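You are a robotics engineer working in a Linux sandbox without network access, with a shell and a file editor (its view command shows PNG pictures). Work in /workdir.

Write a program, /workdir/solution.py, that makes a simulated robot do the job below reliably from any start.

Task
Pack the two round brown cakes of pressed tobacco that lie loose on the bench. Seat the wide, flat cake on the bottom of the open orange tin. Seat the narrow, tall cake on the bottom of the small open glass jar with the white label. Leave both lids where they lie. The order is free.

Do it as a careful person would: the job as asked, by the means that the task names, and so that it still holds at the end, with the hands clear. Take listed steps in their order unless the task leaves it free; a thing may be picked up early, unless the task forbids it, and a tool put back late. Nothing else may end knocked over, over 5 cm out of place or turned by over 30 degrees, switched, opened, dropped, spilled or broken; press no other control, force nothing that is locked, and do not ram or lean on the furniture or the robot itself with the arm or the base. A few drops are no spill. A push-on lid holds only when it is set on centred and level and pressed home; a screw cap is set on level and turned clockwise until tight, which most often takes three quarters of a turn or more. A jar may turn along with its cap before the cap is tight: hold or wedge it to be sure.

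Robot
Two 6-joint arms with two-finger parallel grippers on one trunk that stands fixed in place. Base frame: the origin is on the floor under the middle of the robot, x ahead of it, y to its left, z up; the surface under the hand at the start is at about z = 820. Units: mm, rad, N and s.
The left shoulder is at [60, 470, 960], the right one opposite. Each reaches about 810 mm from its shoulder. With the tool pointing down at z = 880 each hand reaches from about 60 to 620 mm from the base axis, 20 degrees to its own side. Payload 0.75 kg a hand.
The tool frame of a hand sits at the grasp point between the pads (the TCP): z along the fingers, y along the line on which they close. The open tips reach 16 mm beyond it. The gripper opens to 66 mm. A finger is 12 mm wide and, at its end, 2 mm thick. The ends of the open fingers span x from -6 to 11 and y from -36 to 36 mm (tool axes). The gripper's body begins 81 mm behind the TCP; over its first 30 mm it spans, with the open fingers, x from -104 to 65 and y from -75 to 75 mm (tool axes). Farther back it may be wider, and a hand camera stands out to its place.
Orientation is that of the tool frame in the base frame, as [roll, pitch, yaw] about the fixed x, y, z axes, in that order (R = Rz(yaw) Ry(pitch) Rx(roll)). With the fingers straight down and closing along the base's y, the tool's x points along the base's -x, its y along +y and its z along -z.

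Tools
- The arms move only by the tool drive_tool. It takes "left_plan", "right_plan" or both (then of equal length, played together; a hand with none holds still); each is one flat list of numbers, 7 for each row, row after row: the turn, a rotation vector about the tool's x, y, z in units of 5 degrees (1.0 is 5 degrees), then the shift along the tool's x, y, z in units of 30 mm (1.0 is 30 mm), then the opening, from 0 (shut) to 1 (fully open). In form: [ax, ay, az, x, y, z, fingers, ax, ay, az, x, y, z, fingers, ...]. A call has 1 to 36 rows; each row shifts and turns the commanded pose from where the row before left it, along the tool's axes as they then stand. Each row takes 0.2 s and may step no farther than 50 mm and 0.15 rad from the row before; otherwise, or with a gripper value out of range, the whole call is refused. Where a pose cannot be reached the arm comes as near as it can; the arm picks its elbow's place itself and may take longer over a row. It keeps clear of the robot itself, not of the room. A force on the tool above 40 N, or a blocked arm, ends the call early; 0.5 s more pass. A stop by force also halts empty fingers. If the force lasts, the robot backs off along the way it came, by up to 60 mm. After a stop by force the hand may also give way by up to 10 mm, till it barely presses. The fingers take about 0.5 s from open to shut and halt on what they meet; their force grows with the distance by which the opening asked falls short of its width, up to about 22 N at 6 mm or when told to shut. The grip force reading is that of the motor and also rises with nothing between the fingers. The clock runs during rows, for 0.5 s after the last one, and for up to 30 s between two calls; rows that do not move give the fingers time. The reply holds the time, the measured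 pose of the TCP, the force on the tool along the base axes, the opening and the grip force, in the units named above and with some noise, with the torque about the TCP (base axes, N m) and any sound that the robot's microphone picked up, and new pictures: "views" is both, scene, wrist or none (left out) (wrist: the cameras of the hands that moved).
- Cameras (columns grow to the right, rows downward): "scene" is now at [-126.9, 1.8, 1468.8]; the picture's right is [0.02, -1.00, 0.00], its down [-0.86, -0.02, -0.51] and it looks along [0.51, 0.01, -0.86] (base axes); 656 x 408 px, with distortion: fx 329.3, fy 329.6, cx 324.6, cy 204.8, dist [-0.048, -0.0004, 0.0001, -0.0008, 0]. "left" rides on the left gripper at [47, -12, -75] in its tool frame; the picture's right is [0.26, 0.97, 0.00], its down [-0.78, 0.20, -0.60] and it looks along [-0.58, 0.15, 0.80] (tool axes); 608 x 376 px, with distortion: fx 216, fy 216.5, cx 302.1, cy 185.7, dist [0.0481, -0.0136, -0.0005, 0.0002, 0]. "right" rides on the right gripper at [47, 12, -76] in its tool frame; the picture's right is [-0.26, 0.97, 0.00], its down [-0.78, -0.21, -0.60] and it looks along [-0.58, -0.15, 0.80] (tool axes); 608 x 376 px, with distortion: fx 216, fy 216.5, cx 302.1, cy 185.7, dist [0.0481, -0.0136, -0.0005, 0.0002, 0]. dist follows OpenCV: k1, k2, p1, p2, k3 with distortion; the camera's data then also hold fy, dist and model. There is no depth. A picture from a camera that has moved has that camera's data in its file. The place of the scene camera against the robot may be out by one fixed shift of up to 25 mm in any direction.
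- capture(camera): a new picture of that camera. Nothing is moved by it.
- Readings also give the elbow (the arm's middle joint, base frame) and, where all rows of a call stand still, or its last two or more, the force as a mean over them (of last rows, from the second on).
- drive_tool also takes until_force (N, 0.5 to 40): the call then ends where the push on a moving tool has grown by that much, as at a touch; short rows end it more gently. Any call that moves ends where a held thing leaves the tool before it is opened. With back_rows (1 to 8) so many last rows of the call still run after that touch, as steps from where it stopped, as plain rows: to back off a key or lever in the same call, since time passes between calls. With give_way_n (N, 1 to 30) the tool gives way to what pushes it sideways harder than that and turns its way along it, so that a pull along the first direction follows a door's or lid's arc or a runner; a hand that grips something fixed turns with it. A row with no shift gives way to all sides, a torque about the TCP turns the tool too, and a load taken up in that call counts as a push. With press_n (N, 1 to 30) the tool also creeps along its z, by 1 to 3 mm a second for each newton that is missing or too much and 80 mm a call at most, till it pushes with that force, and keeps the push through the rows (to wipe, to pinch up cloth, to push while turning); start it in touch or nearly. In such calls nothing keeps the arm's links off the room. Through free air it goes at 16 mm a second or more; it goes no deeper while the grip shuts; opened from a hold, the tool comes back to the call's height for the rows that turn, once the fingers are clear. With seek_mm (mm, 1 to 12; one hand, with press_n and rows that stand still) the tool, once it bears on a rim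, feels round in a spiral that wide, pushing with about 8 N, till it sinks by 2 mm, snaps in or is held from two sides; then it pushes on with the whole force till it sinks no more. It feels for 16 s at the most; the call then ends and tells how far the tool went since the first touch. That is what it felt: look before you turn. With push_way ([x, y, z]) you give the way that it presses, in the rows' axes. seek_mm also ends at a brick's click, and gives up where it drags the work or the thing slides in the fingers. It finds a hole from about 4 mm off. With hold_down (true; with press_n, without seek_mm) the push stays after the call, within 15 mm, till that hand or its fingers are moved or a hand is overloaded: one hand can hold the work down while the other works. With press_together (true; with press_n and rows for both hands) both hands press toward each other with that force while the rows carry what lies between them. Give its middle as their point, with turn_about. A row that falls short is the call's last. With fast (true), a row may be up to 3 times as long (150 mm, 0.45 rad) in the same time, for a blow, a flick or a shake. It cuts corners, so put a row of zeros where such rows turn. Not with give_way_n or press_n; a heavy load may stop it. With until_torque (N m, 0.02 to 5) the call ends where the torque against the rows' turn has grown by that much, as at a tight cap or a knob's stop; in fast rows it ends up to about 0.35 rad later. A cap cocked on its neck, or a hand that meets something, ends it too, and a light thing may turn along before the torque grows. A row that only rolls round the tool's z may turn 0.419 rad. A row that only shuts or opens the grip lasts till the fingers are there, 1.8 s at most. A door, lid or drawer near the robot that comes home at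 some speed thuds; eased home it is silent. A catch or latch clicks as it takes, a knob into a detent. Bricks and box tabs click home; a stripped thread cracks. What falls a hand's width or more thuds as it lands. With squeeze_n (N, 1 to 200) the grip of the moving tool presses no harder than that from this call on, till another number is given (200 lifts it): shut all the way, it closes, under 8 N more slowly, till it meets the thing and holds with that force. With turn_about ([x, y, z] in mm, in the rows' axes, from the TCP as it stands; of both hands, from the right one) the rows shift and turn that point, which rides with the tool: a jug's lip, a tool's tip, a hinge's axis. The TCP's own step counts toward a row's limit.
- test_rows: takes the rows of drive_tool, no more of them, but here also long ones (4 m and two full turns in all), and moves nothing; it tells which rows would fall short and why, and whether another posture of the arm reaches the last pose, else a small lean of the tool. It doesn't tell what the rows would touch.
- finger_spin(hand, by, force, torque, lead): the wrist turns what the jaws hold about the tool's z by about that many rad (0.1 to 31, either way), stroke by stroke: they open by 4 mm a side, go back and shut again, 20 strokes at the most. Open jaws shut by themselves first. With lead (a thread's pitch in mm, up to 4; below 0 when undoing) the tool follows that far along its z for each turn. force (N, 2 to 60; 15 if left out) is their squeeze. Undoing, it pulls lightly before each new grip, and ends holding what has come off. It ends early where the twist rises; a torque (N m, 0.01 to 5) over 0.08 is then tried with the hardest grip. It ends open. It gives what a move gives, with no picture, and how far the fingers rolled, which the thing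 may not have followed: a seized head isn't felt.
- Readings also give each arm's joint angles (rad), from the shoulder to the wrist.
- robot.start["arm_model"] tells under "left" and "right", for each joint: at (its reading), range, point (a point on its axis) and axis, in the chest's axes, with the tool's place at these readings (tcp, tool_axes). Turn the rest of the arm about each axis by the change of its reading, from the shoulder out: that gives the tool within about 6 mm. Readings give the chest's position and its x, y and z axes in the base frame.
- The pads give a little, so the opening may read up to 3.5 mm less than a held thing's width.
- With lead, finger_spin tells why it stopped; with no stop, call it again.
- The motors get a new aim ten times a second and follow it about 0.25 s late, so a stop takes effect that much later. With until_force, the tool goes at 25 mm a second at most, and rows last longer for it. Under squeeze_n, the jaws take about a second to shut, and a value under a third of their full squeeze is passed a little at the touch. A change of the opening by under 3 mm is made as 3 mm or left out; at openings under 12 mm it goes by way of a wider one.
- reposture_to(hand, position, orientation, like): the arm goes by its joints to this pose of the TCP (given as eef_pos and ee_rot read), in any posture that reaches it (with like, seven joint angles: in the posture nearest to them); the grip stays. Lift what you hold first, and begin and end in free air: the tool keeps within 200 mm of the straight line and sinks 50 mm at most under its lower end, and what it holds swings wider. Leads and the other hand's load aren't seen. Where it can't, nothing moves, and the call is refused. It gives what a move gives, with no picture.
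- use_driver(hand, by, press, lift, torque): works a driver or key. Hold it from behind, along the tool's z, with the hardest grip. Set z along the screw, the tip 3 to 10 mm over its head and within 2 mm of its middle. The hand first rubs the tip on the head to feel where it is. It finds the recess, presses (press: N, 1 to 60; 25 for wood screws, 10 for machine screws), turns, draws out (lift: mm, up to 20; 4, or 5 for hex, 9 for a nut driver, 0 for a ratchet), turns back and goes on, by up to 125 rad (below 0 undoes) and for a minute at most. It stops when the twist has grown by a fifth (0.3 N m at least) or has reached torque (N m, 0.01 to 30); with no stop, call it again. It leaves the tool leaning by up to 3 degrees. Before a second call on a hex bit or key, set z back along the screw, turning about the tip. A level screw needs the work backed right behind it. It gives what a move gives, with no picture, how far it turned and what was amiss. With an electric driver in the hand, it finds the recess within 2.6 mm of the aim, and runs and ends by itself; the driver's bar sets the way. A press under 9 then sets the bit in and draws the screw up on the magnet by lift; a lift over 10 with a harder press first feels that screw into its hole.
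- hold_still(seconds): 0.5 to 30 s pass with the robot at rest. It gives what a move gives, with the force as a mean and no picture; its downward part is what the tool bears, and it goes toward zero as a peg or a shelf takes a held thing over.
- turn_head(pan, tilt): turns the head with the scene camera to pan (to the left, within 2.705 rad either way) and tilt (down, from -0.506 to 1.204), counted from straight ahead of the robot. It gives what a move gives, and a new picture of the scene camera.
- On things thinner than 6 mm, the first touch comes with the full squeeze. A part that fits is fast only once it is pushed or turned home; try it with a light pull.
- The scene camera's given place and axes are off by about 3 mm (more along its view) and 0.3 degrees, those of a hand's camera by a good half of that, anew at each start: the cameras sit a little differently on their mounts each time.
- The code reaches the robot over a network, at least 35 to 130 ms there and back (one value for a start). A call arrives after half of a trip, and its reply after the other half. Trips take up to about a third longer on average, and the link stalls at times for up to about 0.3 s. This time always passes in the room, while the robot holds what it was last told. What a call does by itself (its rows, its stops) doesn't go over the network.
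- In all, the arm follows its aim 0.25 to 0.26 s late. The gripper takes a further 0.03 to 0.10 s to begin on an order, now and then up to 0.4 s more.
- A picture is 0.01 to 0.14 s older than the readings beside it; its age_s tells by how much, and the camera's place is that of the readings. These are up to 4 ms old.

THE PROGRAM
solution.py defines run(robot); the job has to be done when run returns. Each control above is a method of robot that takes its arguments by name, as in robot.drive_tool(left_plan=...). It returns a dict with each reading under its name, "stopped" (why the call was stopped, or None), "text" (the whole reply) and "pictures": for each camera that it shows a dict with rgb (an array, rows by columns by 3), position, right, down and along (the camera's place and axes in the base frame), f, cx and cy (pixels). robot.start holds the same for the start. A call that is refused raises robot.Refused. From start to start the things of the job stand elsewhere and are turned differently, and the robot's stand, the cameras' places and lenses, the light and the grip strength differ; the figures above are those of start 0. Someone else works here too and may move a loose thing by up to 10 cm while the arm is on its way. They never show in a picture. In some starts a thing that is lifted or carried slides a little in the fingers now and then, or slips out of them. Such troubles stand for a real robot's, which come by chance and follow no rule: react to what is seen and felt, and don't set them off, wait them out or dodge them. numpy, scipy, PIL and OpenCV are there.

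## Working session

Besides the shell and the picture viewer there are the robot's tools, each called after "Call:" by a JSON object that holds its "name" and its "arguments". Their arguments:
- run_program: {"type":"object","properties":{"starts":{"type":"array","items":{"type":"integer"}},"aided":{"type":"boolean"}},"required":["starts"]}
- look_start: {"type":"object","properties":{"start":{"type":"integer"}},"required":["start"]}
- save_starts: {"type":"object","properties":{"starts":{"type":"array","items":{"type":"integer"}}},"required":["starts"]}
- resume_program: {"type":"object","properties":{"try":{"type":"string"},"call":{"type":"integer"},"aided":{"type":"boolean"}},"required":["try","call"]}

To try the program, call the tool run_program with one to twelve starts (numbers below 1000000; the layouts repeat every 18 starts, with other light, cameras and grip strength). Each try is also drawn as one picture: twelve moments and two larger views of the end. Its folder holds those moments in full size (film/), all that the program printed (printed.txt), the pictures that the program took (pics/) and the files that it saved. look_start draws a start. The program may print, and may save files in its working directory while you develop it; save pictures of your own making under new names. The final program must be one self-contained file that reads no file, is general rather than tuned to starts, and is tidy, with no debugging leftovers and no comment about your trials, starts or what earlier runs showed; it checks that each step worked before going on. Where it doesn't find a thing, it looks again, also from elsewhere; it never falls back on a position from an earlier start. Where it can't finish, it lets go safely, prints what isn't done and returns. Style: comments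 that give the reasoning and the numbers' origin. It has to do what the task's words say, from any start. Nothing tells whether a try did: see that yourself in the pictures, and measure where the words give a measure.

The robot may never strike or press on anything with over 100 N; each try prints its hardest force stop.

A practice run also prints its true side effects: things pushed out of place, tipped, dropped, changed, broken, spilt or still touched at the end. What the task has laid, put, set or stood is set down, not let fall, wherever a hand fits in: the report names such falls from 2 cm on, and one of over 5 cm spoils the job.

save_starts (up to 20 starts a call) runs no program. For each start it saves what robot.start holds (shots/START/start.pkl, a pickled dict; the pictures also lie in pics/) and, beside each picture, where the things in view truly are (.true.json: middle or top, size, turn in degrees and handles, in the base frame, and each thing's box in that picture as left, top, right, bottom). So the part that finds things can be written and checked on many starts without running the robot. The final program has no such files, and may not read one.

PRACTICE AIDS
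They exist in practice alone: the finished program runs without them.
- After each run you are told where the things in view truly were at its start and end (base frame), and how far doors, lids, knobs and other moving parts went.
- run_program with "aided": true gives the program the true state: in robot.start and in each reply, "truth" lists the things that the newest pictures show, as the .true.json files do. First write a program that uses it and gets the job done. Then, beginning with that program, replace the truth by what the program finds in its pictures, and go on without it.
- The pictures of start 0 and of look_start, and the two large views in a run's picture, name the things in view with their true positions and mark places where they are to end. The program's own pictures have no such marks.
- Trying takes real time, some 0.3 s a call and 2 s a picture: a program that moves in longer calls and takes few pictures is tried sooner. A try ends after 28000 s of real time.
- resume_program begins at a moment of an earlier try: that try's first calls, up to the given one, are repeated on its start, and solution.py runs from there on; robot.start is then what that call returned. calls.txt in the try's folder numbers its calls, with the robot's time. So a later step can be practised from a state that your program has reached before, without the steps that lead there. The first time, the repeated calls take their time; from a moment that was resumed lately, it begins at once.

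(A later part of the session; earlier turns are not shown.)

Call:
{"name": "run_program", "arguments": {"starts": [216,217,218,219,220,221,222,223,224]}}

```text
start 216: the program ran to its end; ended at 66 s after 41 calls; force stops 0; side effects: none; picture: runs/021_start216/film.png
truly, at the start (base frame, mm): pressed tobacco cake middle [345.0, -285.0, 832.0], turned 77.0 degrees; tin open top [386.0, -156.0, 824.0], turned 45.0 degrees; pressed tobacco cake middle [249.0, 201.0, 842.0], turned -89.0 degrees; jar top [366.0, 165.0, 824.0], turned 41.0 degrees; sample jar middle [366.0, 165.0, 864.0], turned 41.0 degrees; second flip-top pack lid middle [490.0, 200.0, 915.0], turned to -0.0 degrees (shut 0.0, open 130.0); cigarette middle [450.0, 80.0, 828.0], turned -89.0 degrees; cigarette middle [473.0, 80.0, 828.0], turned -88.0 degrees; cigarette tray middle [485.0, 80.0, 829.0], turned -90.0 degrees; cigarette middle [496.0, 80.0, 828.0], turned -91.0 degrees; flip-top pack middle [490.0, 200.0, 860.0], turned -98.0 degrees; tobacco tin middle [386.0, -156.0, 861.0], turned 45.0 degrees; torn cigarette middle [519.0, 80.0, 828.0], turned -87.0 degrees; flip-top pack lid middle [510.0, 283.0, 904.0], turned to 115.0 degrees (shut 0.0, open 130.0); flip-top pack middle [480.0, 280.0, 860.0], turned -85.0 degrees; lid middle [350.0, 330.0, 827.0], turned -90.0 degrees
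truly, at the end (base frame, mm): pressed tobacco cake middle [382.0, -153.0, 836.0], turned 87.0 degrees; pressed tobacco cake middle [365.0, 165.0, 846.0], turned -104.0 degrees; jar top [366.0, 165.0, 824.0], turned 42.0 degrees; lid middle [350.0, 330.0, 827.0], turned -90.0 degrees; second flip-top pack lid middle [490.0, 200.0, 915.0], turned to -0.0 degrees (shut 0.0, open 130.0); flip-top pack lid middle [510.0, 283.0, 904.0], turned to 115.0 degrees (shut 0.0, open 130.0); sample jar middle [366.0, 165.0, 864.0], turned 42.0 degrees; tobacco tin middle [386.0, -156.0, 861.0], turned 45.0 degrees; flip-top pack middle [480.0, 280.0, 860.0], turned -85.0 degrees; flip-top pack middle [490.0, 200.0, 860.0], turned -98.0 degrees; cigarette pack middle [485.0, 380.0, 831.0], turned -87.0 degrees; cigarette pack middle [485.0, 465.0, 831.0], turned -94.0 degrees; lid middle [550.0, -280.0, 827.0], turned -90.0 degrees; cigarette middle [450.0, 80.0, 828.0], turned -89.0 degrees; cigarette middle [473.0, 80.0, 828.0], turned -88.0 degrees; cigarette tray middle [485.0, 80.0, 829.0], turned -90.0 degrees
truly, parts that move: second flip-top pack lid turns from 0 (shut) to 130 (open) degrees: -0 at the start, -0 to -0 on the way, -0 at the end; flip-top pack lid turns from 0 (shut) to 130 (open) degrees: 115 at the start, 115 to 115 on the way, 115 at the end; stationery drawer slides from 0 (shut) to 348 (open) mm: 0 at the start, 0 to 0 on the way, 0 at the end; bench scale tare button slides from 0 (shut) to 2 (open) mm: -0 at the start, -0 to -0 on the way, -0 at the end; pouch sealer timer dial turns from 0 (shut) to 120 (open) degrees: 0 at the start, 0 to 0 on the way, 0 at the end; pouch drawer slides from 0 (shut) to 348 (open) mm: 0 at the start, 0 to 0 on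 the way, 0 at the end
Both cakes are seated.

start 217: the program ran to its end; ended at 77 s after 45 calls; force stops 0; side effects: none; picture: runs/021_start217/film.png
truly, at the start (base frame, mm): pressed tobacco cake middle [363.0, -272.0, 832.0], turned -113.0 degrees; tin open top [439.0, -150.0, 824.0], turned 13.0 degrees; pressed tobacco cake middle [405.0, 218.0, 842.0], turned -116.0 degrees; jar top [299.0, 172.0, 824.0], turned 71.0 degrees; second flip-top pack lid middle [485.0, 200.0, 915.0], turned to -0.0 degrees (shut 0.0, open 130.0); sample jar middle [299.0, 172.0, 864.0], turned 71.0 degrees; tobacco tin middle [439.0, -150.0, 861.0], turned 13.0 degrees; flip-top pack lid middle [505.0, 283.0, 904.0], turned to 115.0 degrees (shut 0.0, open 130.0); flip-top pack middle [485.0, 200.0, 860.0], turned -98.0 degrees; flip-top pack middle [475.0, 280.0, 860.0], turned -85.0 degrees; cigarette middle [445.0, 80.0, 828.0], turned -89.0 degrees; lid middle [345.0, 330.0, 827.0], turned -90.0 degrees; cigarette middle [468.0, 80.0, 828.0], turned -88.0 degrees; cigarette tray middle [480.0, 80.0, 829.0], turned -90.0 degrees; cigarette middle [491.0, 80.0, 828.0], turned -91.0 degrees; torn cigarette middle [514.0, 80.0, 828.0], turned -87.0 degrees
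truly, at the end (base frame, mm): pressed tobacco cake middle [439.0, -151.0, 836.0], turned -112.0 degrees; tin open top [439.0, -151.0, 824.0], turned 13.0 degrees; pressed tobacco cake middle [300.0, 163.0, 846.0], turned -174.0 degrees; jar top [299.0, 172.0, 824.0], turned 71.0 degrees; lid middle [345.0, 330.0, 827.0], turned -90.0 degrees; sample jar middle [299.0, 172.0, 864.0], turned 71.0 degrees; second flip-top pack lid middle [485.0, 200.0, 915.0], turned to -0.0 degrees (shut 0.0, open 130.0); flip-top pack lid middle [505.0, 283.0, 904.0], turned to 115.0 degrees (shut 0.0, open 130.0); flip-top pack middle [475.0, 280.0, 860.0], turned -85.0 degrees; tobacco tin middle [439.0, -151.0, 861.0], turned 13.0 degrees; flip-top pack middle [485.0, 200.0, 860.0], turned -98.0 degrees; cigarette pack middle [480.0, 380.0, 831.0], turned -87.0 degrees; cigarette pack middle [480.0, 465.0, 831.0], turned -94.0 degrees; lid middle [550.0, -280.0, 827.0], turned -90.0 degrees; cigarette middle [445.0, 80.0, 828.0], turned -89.0 degrees; cigarette middle [468.0, 80.0, 828.0], turned -88.0 degrees
truly, parts that move: second flip-top pack lid turns from 0 (shut) to 130 (open) degrees: -0 at the start, -0 to -0 on the way, -0 at the end; flip-top pack lid turns from 0 (shut) to 130 (open) degrees: 115 at the start, 115 to 115 on the way, 115 at the end; pouch sealer timer dial turns from 0 (shut) to 120 (open) degrees: 0 at the start, 0 to 0 on the way, 0 at the end; stationery drawer slides from 0 (shut) to 348 (open) mm: 0 at the start, 0 to 0 on the way, 0 at the end; bench scale tare button slides from 0 (shut) to 2 (open) mm: -0 at the start, -0 to -0 on the way, -0 at the end; pouch drawer slides from 0 (shut) to 348 (open) mm: 0 at the start, 0 to 0 on the way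, 0 at the end
Both cakes are seated.

start 218: the program ran to its end; ended at 98 s after 55 calls; force stops 0; side effects: none; picture: runs/021_start218/film.png
truly, at the start (base frame, mm): pressed tobacco cake middle [351.0, -346.0, 832.0], turned -55.0 degrees; tin open top [290.0, -110.0, 824.0], turned 57.0 degrees; pressed tobacco cake middle [258.0, 170.0, 842.0], turned 14.0 degrees; jar top [358.0, 20.0, 824.0], turned -156.0 degrees; sample jar middle [358.0, 20.0, 864.0], turned -156.0 degrees; second flip-top pack lid middle [512.0, 150.0, 915.0], turned to -0.0 degrees (shut 0.0, open 130.0); flip-top pack middle [512.0, 150.0, 860.0], turned -98.0 degrees; cigarette middle [472.0, 30.0, 828.0], turned -89.0 degrees; cigarette middle [495.0, 30.0, 828.0], turned -88.0 degrees; flip-top pack lid middle [532.0, 233.0, 904.0], turned to 115.0 degrees (shut 0.0, open 130.0); lid middle [372.0, 280.0, 827.0], turned -90.0 degrees; flip-top pack middle [502.0, 230.0, 860.0], turned -85.0 degrees; tobacco tin middle [290.0, -110.0, 861.0], turned 57.0 degrees; cigarette tray middle [507.0, 30.0, 829.0], turned -90.0 degrees; cigarette middle [518.0, 30.0, 828.0], turned -91.0 degrees; torn cigarette middle [541.0, 30.0, 828.0], turned -87.0 degrees
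truly, at the end (base frame, mm): pressed tobacco cake middle [284.0, -120.0, 836.0], turned -20.0 degrees; pressed tobacco cake middle [358.0, 20.0, 846.0], turned 18.0 degrees; jar top [358.0, 20.0, 824.0], turned -156.0 degrees; lid middle [372.0, 280.0, 827.0], turned -90.0 degrees; flip-top pack lid middle [532.0, 233.0, 904.0], turned to 115.0 degrees (shut 0.0, open 130.0); tobacco tin middle [290.0, -111.0, 861.0], turned 57.0 degrees; second flip-top pack lid middle [512.0, 150.0, 915.0], turned to -0.0 degrees (shut 0.0, open 130.0); flip-top pack middle [502.0, 230.0, 860.0], turned -85.0 degrees; cigarette pack middle [507.0, 330.0, 831.0], turned -87.0 degrees; flip-top pack middle [512.0, 150.0, 860.0], turned -98.0 degrees; cigarette pack middle [507.0, 415.0, 831.0], turned -94.0 degrees; lid middle [550.0, -330.0, 827.0], turned -90.0 degrees; sample jar middle [358.0, 20.0, 864.0], turned -156.0 degrees; cigarette pack middle [507.0, 500.0, 831.0], turned -93.0 degrees; tobacco pouch middle [554.0, -150.0, 826.0]; stationery drawer middle [417.0, -348.0, 702.0], slid to 0.0 (shut 0.0, open 348.0)
truly, parts that move: second flip-top pack lid turns from 0 (shut) to 130 (open) degrees: -0 at the start, -0 to -0 on the way, -0 at the end; flip-top pack lid turns from 0 (shut) to 130 (open) degrees: 115 at the start, 115 to 115 on the way, 115 at the end; stationery drawer slides from 0 (shut) to 348 (open) mm: 0 at the start, 0 to 0 on the way, 0 at the end; pouch sealer timer dial turns from 0 (shut) to 120 (open) degrees: 0 at the start, 0 to 0 on the way, 0 at the end; bench scale tare button slides from 0 (shut) to 2 (open) mm: -0 at the start, -0 to -0 on the way, -0 at the end; pouch drawer slides from 0 (shut) to 348 (open) mm: 0 at the start,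 0 to 0 on the way, 0 at the end
the left arm was stopped: stopped in row 8 (left hand): the held thing left the tool; the commanded pose is now the measured one
Both cakes are seated.

start 219: the program ran to its end; ended at 103 s after 62 calls; force stops 0; side effects: none; picture: runs/021_start219/film.png
truly, at the start (base frame, mm): pressed tobacco cake middle [279.0, -196.0, 832.0], turned 8.0 degrees; pressed tobacco cake middle [273.0, 162.0, 842.0], turned -140.0 degrees; jar top [355.0, 187.0, 824.0], turned 4.0 degrees; tobacco tin middle [264.0, -19.0, 861.0], turned -2.0 degrees; second flip-top pack lid middle [472.0, 200.0, 915.0], turned to -0.0 degrees (shut 0.0, open 130.0); sample jar middle [355.0, 187.0, 864.0], turned 4.0 degrees; cigarette middle [432.0, 80.0, 828.0], turned -89.0 degrees; tobacco pouch middle [554.0, -100.0, 826.0]; flip-top pack lid middle [492.0, 283.0, 904.0], turned to 115.0 degrees (shut 0.0, open 130.0); cigarette middle [455.0, 80.0, 828.0], turned -88.0 degrees; flip-top pack middle [472.0, 200.0, 860.0], turned -98.0 degrees; cigarette tray middle [467.0, 80.0, 829.0], turned -90.0 degrees; cigarette middle [478.0, 80.0, 828.0], turned -91.0 degrees; flip-top pack middle [462.0, 280.0, 860.0], turned -85.0 degrees; lid middle [332.0, 330.0, 827.0], turned -90.0 degrees; torn cigarette middle [501.0, 80.0, 828.0], turned -87.0 degrees
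truly, at the end (base frame, mm): pressed tobacco cake middle [264.0, -20.0, 836.0], turned 24.0 degrees; tin open top [264.0, -19.0, 824.0], turned -2.0 degrees; pressed tobacco cake middle [357.0, 193.0, 846.0], turned -165.0 degrees; jar top [355.0, 187.0, 824.0], turned 4.0 degrees; second flip-top pack lid middle [472.0, 200.0, 915.0], turned to -0.0 degrees (shut 0.0, open 130.0); sample jar middle [355.0, 187.0, 864.0], turned 4.0 degrees; lid middle [332.0, 330.0, 827.0], turned -90.0 degrees; flip-top pack lid middle [492.0, 283.0, 904.0], turned to 115.0 degrees (shut 0.0, open 130.0); flip-top pack middle [462.0, 280.0, 860.0], turned -85.0 degrees; flip-top pack middle [472.0, 200.0, 860.0], turned -98.0 degrees; cigarette pack middle [467.0, 380.0, 831.0], turned -87.0 degrees; cigarette pack middle [467.0, 465.0, 831.0], turned -94.0 degrees; lid middle [550.0, -280.0, 827.0], turned -90.0 degrees; cigarette middle [432.0, 80.0, 828.0], turned -89.0 degrees; tobacco tin middle [264.0, -19.0, 861.0], turned -2.0 degrees; cigarette middle [455.0, 80.0, 828.0], turned -88.0 degrees
truly, parts that move: second flip-top pack lid turns from 0 (shut) to 130 (open) degrees: -0 at the start, -0 to -0 on the way, -0 at the end; flip-top pack lid turns from 0 (shut) to 130 (open) degrees: 115 at the start, 115 to 115 on the way, 115 at the end; stationery drawer slides from 0 (shut) to 348 (open) mm: 0 at the start, 0 to 0 on the way, 0 at the end; pouch drawer slides from 0 (shut) to 348 (open) mm: 0 at the start, 0 to 0 on the way, 0 at the end
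the flat cake is not where the head saw it
the left arm was stopped: stopped in row 8 (left hand): the held thing left the tool; the commanded pose is now the measured one
Both cakes are seated.

start 220: the program ran to its end; ended at 117 s after 69 calls; force stops 0; side effects: none; picture: runs/021_start220/film.png
truly, at the start (base frame, mm): pressed tobacco cake middle [420.0, -277.0, 832.0], turned 9.0 degrees; pressed tobacco cake middle [305.0, 120.0, 842.0], turned 143.0 degrees; jar top [397.0, 138.0, 824.0], turned -167.0 degrees; sample jar middle [397.0, 138.0, 864.0], turned -167.0 degrees; tobacco tin middle [406.0, -38.0, 861.0], turned -50.0 degrees; cigarette middle [570.0, 111.0, 828.0], turned -89.0 degrees; second flip-top pack lid middle [610.0, 231.0, 915.0], turned to -0.0 degrees (shut 0.0, open 130.0); cigarette middle [593.0, 111.0, 828.0], turned -88.0 degrees; cigarette tray middle [605.0, 111.0, 829.0], turned -90.0 degrees; cigarette middle [616.0, 111.0, 828.0], turned -91.0 degrees; lid middle [470.0, 361.0, 827.0], turned -90.0 degrees; tobacco pouch middle [604.0, -100.0, 826.0]; flip-top pack middle [610.0, 231.0, 860.0], turned -98.0 degrees; pouch drawer middle [467.0, 167.0, 702.0], slid to 0.0 (shut 0.0, open 348.0); torn cigarette middle [639.0, 111.0, 828.0], turned -87.0 degrees; lid middle [600.0, -280.0, 827.0], turned -90.0 degrees
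truly, at the end (base frame, mm): pressed tobacco cake middle [410.0, -48.0, 836.0], turned 47.0 degrees; pressed tobacco cake middle [397.0, 139.0, 846.0], turned 126.0 degrees; jar top [397.0, 138.0, 824.0], turned -167.0 degrees; sample jar middle [397.0, 138.0, 864.0], turned -167.0 degrees; lid middle [470.0, 361.0, 827.0], turned -90.0 degrees; second flip-top pack lid middle [610.0, 231.0, 915.0], turned to -0.0 degrees (shut 0.0, open 130.0); tobacco tin middle [406.0, -38.0, 861.0], turned -50.0 degrees; flip-top pack lid middle [630.0, 314.0, 904.0], turned to 115.0 degrees (shut 0.0, open 130.0); flip-top pack middle [600.0, 311.0, 860.0], turned -85.0 degrees; flip-top pack middle [610.0, 231.0, 860.0], turned -98.0 degrees; lid middle [600.0, -280.0, 827.0], turned -90.0 degrees; cigarette pack middle [605.0, 411.0, 831.0], turned -87.0 degrees; cigarette middle [570.0, 111.0, 828.0], turned -89.0 degrees; stationery drawer middle [467.0, -298.0, 702.0], slid to 0.0 (shut 0.0, open 348.0); cigarette middle [593.0, 111.0, 828.0], turned -88.0 degrees; pouch drawer middle [467.0, 167.0, 702.0], slid to 0.0 (shut 0.0, open 348.0)
truly, parts that move: second flip-top pack lid turns from 0 (shut) to 130 (open) degrees: -0 at the start, -0 to -0 on the way, -0 at the end; pouch drawer slides from 0 (shut) to 348 (open) mm: 0 at the start, 0 to 0 on the way, 0 at the end; flip-top pack lid turns from 0 (shut) to 130 (open) degrees: 115 at the start, 115 to 115 on the way, 115 at the end; pouch sealer timer dial turns from 0 (shut) to 120 (open) degrees: 0 at the start, 0 to 0 on the way, 0 at the end; stationery drawer slides from 0 (shut) to 348 (open) mm: 0 at the start, 0 to 0 on the way, 0 at the end; bench scale tare button slides from 0 (shut) to 2 (open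) mm: -0 at the start, -0 to -0 on the way, -0 at the end
the flat cake is no longer where it was
the right arm was stopped: stopped in row 6 (right hand): the held thing left the tool; the commanded pose is now the measured one
Both cakes are seated.

start 221: the program ran to its end; ended at 100 s after 64 calls; force stops 0; side effects: none; picture: runs/021_start221/film.png
truly, at the start (base frame, mm): pressed tobacco cake middle [373.0, -298.0, 832.0], turned 67.0 degrees; tin open top [381.0, -122.0, 824.0], turned -127.0 degrees; pressed tobacco cake middle [257.0, 140.0, 842.0], turned -5.0 degrees; jar top [359.0, 226.0, 824.0], turned 164.0 degrees; tobacco tin middle [381.0, -122.0, 861.0], turned -127.0 degrees; sample jar middle [359.0, 226.0, 864.0], turned 164.0 degrees; second flip-top pack lid middle [521.0, 200.0, 915.0], turned to -0.0 degrees (shut 0.0, open 130.0); cigarette middle [481.0, 80.0, 828.0], turned -89.0 degrees; tobacco pouch middle [554.0, -100.0, 826.0]; lid middle [381.0, 330.0, 827.0], turned -90.0 degrees; lid middle [550.0, -280.0, 827.0], turned -90.0 degrees; flip-top pack middle [521.0, 200.0, 860.0], turned -98.0 degrees; cigarette middle [504.0, 80.0, 828.0], turned -88.0 degrees; flip-top pack lid middle [541.0, 283.0, 904.0], turned to 115.0 degrees (shut 0.0, open 130.0); cigarette tray middle [516.0, 80.0, 829.0], turned -90.0 degrees; pouch sealer timer dial middle [618.0, -150.0, 845.0], turned to 0.0 degrees (shut 0.0, open 120.0)
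truly, at the end (base frame, mm): pressed tobacco cake middle [378.0, -126.0, 836.0], turned 88.0 degrees; tin open top [381.0, -122.0, 824.0], turned -127.0 degrees; pressed tobacco cake middle [359.0, 226.0, 846.0], turned -12.0 degrees; jar top [359.0, 226.0, 824.0], turned 164.0 degrees; sample jar middle [359.0, 226.0, 864.0], turned 164.0 degrees; lid middle [381.0, 330.0, 827.0], turned -90.0 degrees; second flip-top pack lid middle [521.0, 200.0, 915.0], turned to -0.0 degrees (shut 0.0, open 130.0); flip-top pack lid middle [541.0, 283.0, 904.0], turned to 115.0 degrees (shut 0.0, open 130.0); tobacco tin middle [381.0, -122.0, 861.0], turned -127.0 degrees; flip-top pack middle [511.0, 280.0, 860.0], turned -85.0 degrees; flip-top pack middle [521.0, 200.0, 860.0], turned -98.0 degrees; cigarette pack middle [516.0, 380.0, 831.0], turned -87.0 degrees; lid middle [550.0, -280.0, 827.0], turned -90.0 degrees; cigarette pack middle [516.0, 465.0, 831.0], turned -94.0 degrees; cigarette middle [481.0, 80.0, 828.0], turned -89.0 degrees; cigarette middle [504.0, 80.0, 828.0], turned -88.0 degrees
truly, parts that move: second flip-top pack lid turns from 0 (shut) to 130 (open) degrees: -0 at the start, -0 to -0 on the way, -0 at the end; flip-top pack lid turns from 0 (shut) to 130 (open) degrees: 115 at the start, 115 to 115 on the way, 115 at the end; pouch sealer timer dial turns from 0 (shut) to 120 (open) degrees: 0 at the start, 0 to 0 on the way, 0 at the end; stationery drawer slides from 0 (shut) to 348 (open) mm: 0 at the start, 0 to 0 on the way, 0 at the end; bench scale tare button slides from 0 (shut) to 2 (open) mm: -0 at the start, -0 to -0 on the way, -0 at the end; pouch drawer slides from 0 (shut) to 348 (open) mm: 0 at the start, 0 to 0 on the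 way, 0 at the end
the left arm was stopped: stopped in row 5 (left hand): the held thing left the tool; the commanded pose is now the measured one
Both cakes are seated.

start 222: the program ran to its end; ended at 127 s after 76 calls; force stops 0; side effects: none; picture: runs/021_start222/film.png
truly, at the start (base frame, mm): pressed tobacco cake middle [482.0, -304.0, 832.0], turned 11.0 degrees; pressed tobacco cake middle [299.0, 306.0, 842.0], turned 131.0 degrees; jar top [317.0, 38.0, 824.0], turned 135.0 degrees; sample jar middle [317.0, 38.0, 864.0], turned 135.0 degrees; tobacco tin middle [473.0, -167.0, 861.0], turned -126.0 degrees; cigarette middle [570.0, 68.0, 828.0], turned -89.0 degrees; second flip-top pack lid middle [610.0, 188.0, 915.0], turned to -0.0 degrees (shut 0.0, open 130.0); cigarette middle [593.0, 68.0, 828.0], turned -88.0 degrees; lid middle [470.0, 318.0, 827.0], turned -90.0 degrees; cigarette tray middle [605.0, 68.0, 829.0], turned -90.0 degrees; flip-top pack middle [610.0, 188.0, 860.0], turned -98.0 degrees; cigarette middle [616.0, 68.0, 828.0], turned -91.0 degrees; pouch drawer middle [467.0, 117.0, 702.0], slid to 0.0 (shut 0.0, open 348.0); torn cigarette middle [639.0, 68.0, 828.0], turned -87.0 degrees; flip-top pack middle [600.0, 268.0, 860.0], turned -85.0 degrees; flip-top pack lid middle [630.0, 271.0, 904.0], turned to 115.0 degrees (shut 0.0, open 130.0)
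truly, at the end (base frame, mm): pressed tobacco cake middle [472.0, -167.0, 836.0], turned 14.0 degrees; pressed tobacco cake middle [319.0, 37.0, 846.0], turned 91.0 degrees; jar top [317.0, 38.0, 824.0], turned 135.0 degrees; lid middle [470.0, 318.0, 827.0], turned -90.0 degrees; tobacco tin middle [473.0, -167.0, 861.0], turned -125.0 degrees; sample jar middle [317.0, 38.0, 864.0], turned 135.0 degrees; second flip-top pack lid middle [610.0, 188.0, 915.0], turned to -0.0 degrees (shut 0.0, open 130.0); flip-top pack lid middle [630.0, 271.0, 904.0], turned to 115.0 degrees (shut 0.0, open 130.0); flip-top pack middle [600.0, 268.0, 860.0], turned -85.0 degrees; lid middle [600.0, -330.0, 827.0], turned -90.0 degrees; flip-top pack middle [610.0, 188.0, 860.0], turned -98.0 degrees; cigarette pack middle [605.0, 368.0, 831.0], turned -87.0 degrees; cigarette pack middle [605.0, 453.0, 831.0], turned -94.0 degrees; stationery drawer middle [467.0, -348.0, 702.0], slid to 0.0 (shut 0.0, open 348.0); tobacco pouch middle [604.0, -150.0, 826.0]; cigarette middle [570.0, 68.0, 828.0], turned -89.0 degrees
truly, parts that move: second flip-top pack lid turns from 0 (shut) to 130 (open) degrees: -0 at the start, -0 to -0 on the way, -0 at the end; pouch drawer slides from 0 (shut) to 348 (open) mm: 0 at the start, 0 to 0 on the way, 0 at the end; flip-top pack lid turns from 0 (shut) to 130 (open) degrees: 115 at the start, 115 to 115 on the way, 115 at the end; pouch sealer timer dial turns from 0 (shut) to 120 (open) degrees: 0 at the start, 0 to 0 on the way, 0 at the end; stationery drawer slides from 0 (shut) to 348 (open) mm: 0 at the start, 0 to 0 on the way, 0 at the end; bench scale tare button slides from 0 (shut) to 2 (open) mm: -0 at the start, -0 to -0 on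 the way, -0 at the end; pouch sealer arm turns from 0 (shut) to 48 (open) degrees: -0 at the start, -0 to -0 on the way, -0 at the end; film wrapper power switch turns from 0 (shut) to 90 (open) degrees: 0 at the start, 0 to 0 on the way, 0 at the end
the flat cake is no longer where it was
the right arm was stopped: stopped in row 6 (right hand): the held thing left the tool; the commanded pose is now the measured one
the left arm was stopped: stopped in row 5 (left hand): the held thing left the tool; the commanded pose is now the measured one
Both cakes are seated.

start 223: the program ran to its end; ended at 93 s after 55 calls; force stops 0; side effects: none; picture: runs/021_start223/film.png
truly, at the start (base frame, mm): pressed tobacco cake middle [301.0, -355.0, 832.0], turned 48.0 degrees; pressed tobacco cake middle [346.0, 99.0, 842.0], turned -118.0 degrees; jar top [265.0, -27.0, 824.0], turned 61.0 degrees; sample jar middle [265.0, -27.0, 864.0], turned 61.0 degrees; cigarette middle [442.0, 30.0, 828.0], turned -89.0 degrees; cigarette middle [465.0, 30.0, 828.0], turned -88.0 degrees; cigarette tray middle [477.0, 30.0, 829.0], turned -90.0 degrees; second flip-top pack lid middle [482.0, 150.0, 915.0], turned to -0.0 degrees (shut 0.0, open 130.0); cigarette middle [488.0, 30.0, 828.0], turned -91.0 degrees; tobacco tin middle [440.0, -207.0, 861.0], turned -105.0 degrees; torn cigarette middle [511.0, 30.0, 828.0], turned -87.0 degrees; flip-top pack middle [482.0, 150.0, 860.0], turned -98.0 degrees; lid middle [550.0, -330.0, 827.0], turned -90.0 degrees; flip-top pack middle [472.0, 230.0, 860.0], turned -85.0 degrees; flip-top pack lid middle [502.0, 233.0, 904.0], turned to 115.0 degrees (shut 0.0, open 130.0); tobacco pouch middle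 [554.0, -150.0, 826.0]
truly, at the end (base frame, mm): pressed tobacco cake middle [439.0, -215.0, 836.0], turned 55.0 degrees; pressed tobacco cake middle [269.0, -38.0, 846.0], turned -135.0 degrees; jar top [267.0, -33.0, 824.0], turned 60.0 degrees; lid middle [342.0, 280.0, 827.0], turned -90.0 degrees; flip-top pack lid middle [502.0, 233.0, 904.0], turned to 115.0 degrees (shut 0.0, open 130.0); tobacco tin middle [440.0, -207.0, 861.0], turned -105.0 degrees; second flip-top pack lid middle [482.0, 150.0, 915.0], turned to -0.0 degrees (shut 0.0, open 130.0); flip-top pack middle [472.0, 230.0, 860.0], turned -85.0 degrees; cigarette pack middle [477.0, 330.0, 831.0], turned -87.0 degrees; flip-top pack middle [482.0, 150.0, 860.0], turned -98.0 degrees; cigarette pack middle [477.0, 415.0, 831.0], turned -94.0 degrees; lid middle [550.0, -330.0, 827.0], turned -90.0 degrees; sample jar middle [267.0, -33.0, 864.0], turned 60.0 degrees; cigarette pack middle [477.0, 500.0, 831.0], turned -93.0 degrees; tobacco pouch middle [554.0, -150.0, 826.0]; cigarette middle [442.0, 30.0, 828.0], turned -89.0 degrees
truly, parts that move: second flip-top pack lid turns from 0 (shut) to 130 (open) degrees: -0 at the start, -0 to -0 on the way, -0 at the end; flip-top pack lid turns from 0 (shut) to 130 (open) degrees: 115 at the start, 115 to 115 on the way, 115 at the end; pouch sealer timer dial turns from 0 (shut) to 120 (open) degrees: 0 at the start, 0 to 0 on the way, 0 at the end; stationery drawer slides from 0 (shut) to 348 (open) mm: 0 at the start, 0 to 0 on the way, 0 at the end; bench scale tare button slides from 0 (shut) to 2 (open) mm: -0 at the start, -0 to -0 on the way, -0 at the end; pouch drawer slides from 0 (shut) to 348 (open) mm: 0 at the start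, 0 to 0 on the way, 0 at the end
the tall cake is no longer where it was
Both cakes are seated.

start 224: the program ran to its end; ended at 82 s after 48 calls; force stops 0; side effects: none; picture: runs/021_start224/film.png
truly, at the start (base frame, mm): pressed tobacco cake middle [276.0, -274.0, 832.0], turned -166.0 degrees; pressed tobacco cake middle [269.0, 64.0, 842.0], turned -41.0 degrees; jar top [383.0, 129.0, 824.0], turned 72.0 degrees; sample jar middle [383.0, 129.0, 864.0], turned 72.0 degrees; second flip-top pack lid middle [510.0, 150.0, 915.0], turned to -0.0 degrees (shut 0.0, open 130.0); tobacco tin middle [373.0, -32.0, 861.0], turned -54.0 degrees; lid middle [550.0, -330.0, 827.0], turned -90.0 degrees; flip-top pack middle [510.0, 150.0, 860.0], turned -98.0 degrees; cigarette middle [470.0, 30.0, 828.0], turned -89.0 degrees; flip-top pack lid middle [530.0, 233.0, 904.0], turned to 115.0 degrees (shut 0.0, open 130.0); lid middle [370.0, 280.0, 827.0], turned -90.0 degrees; cigarette middle [493.0, 30.0, 828.0], turned -88.0 degrees; flip-top pack middle [500.0, 230.0, 860.0], turned -85.0 degrees; tobacco pouch middle [554.0, -150.0, 826.0]; pouch sealer timer dial middle [618.0, -200.0, 845.0], turned to 0.0 degrees (shut 0.0, open 120.0); cigarette tray middle [505.0, 30.0, 829.0], turned -90.0 degrees
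truly, at the end (base frame, mm): pressed tobacco cake middle [376.0, -36.0, 836.0], turned -154.0 degrees; pressed tobacco cake middle [385.0, 123.0, 846.0], turned -24.0 degrees; jar top [383.0, 129.0, 824.0], turned 72.0 degrees; lid middle [370.0, 280.0, 827.0], turned -90.0 degrees; flip-top pack lid middle [530.0, 233.0, 904.0], turned to 115.0 degrees (shut 0.0, open 130.0); sample jar middle [383.0, 129.0, 864.0], turned 72.0 degrees; second flip-top pack lid middle [510.0, 150.0, 915.0], turned to -0.0 degrees (shut 0.0, open 130.0); flip-top pack middle [500.0, 230.0, 860.0], turned -85.0 degrees; cigarette pack middle [505.0, 330.0, 831.0], turned -87.0 degrees; flip-top pack middle [510.0, 150.0, 860.0], turned -98.0 degrees; cigarette pack middle [505.0, 415.0, 831.0], turned -94.0 degrees; lid middle [550.0, -330.0, 827.0], turned -90.0 degrees; tobacco tin middle [373.0, -32.0, 861.0], turned -54.0 degrees; cigarette pack middle [505.0, 500.0, 831.0], turned -93.0 degrees; tobacco pouch middle [554.0, -150.0, 826.0]; stationery drawer middle [417.0, -348.0, 702.0], slid to 0.0 (shut 0.0, open 348.0)
truly, parts that move: second flip-top pack lid turns from 0 (shut) to 130 (open) degrees: -0 at the start, -0 to -0 on the way, -0 at the end; flip-top pack lid turns from 0 (shut) to 130 (open) degrees: 115 at the start, 115 to 115 on the way, 115 at the end; pouch sealer timer dial turns from 0 (shut) to 120 (open) degrees: 0 at the start, 0 to 0 on the way, 0 at the end; stationery drawer slides from 0 (shut) to 348 (open) mm: 0 at the start, 0 to 0 on the way, 0 at the end; pouch drawer slides from 0 (shut) to 348 (open) mm: 0 at the start, 0 to 0 on the way, 0 at the end
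Both cakes are seated.
```

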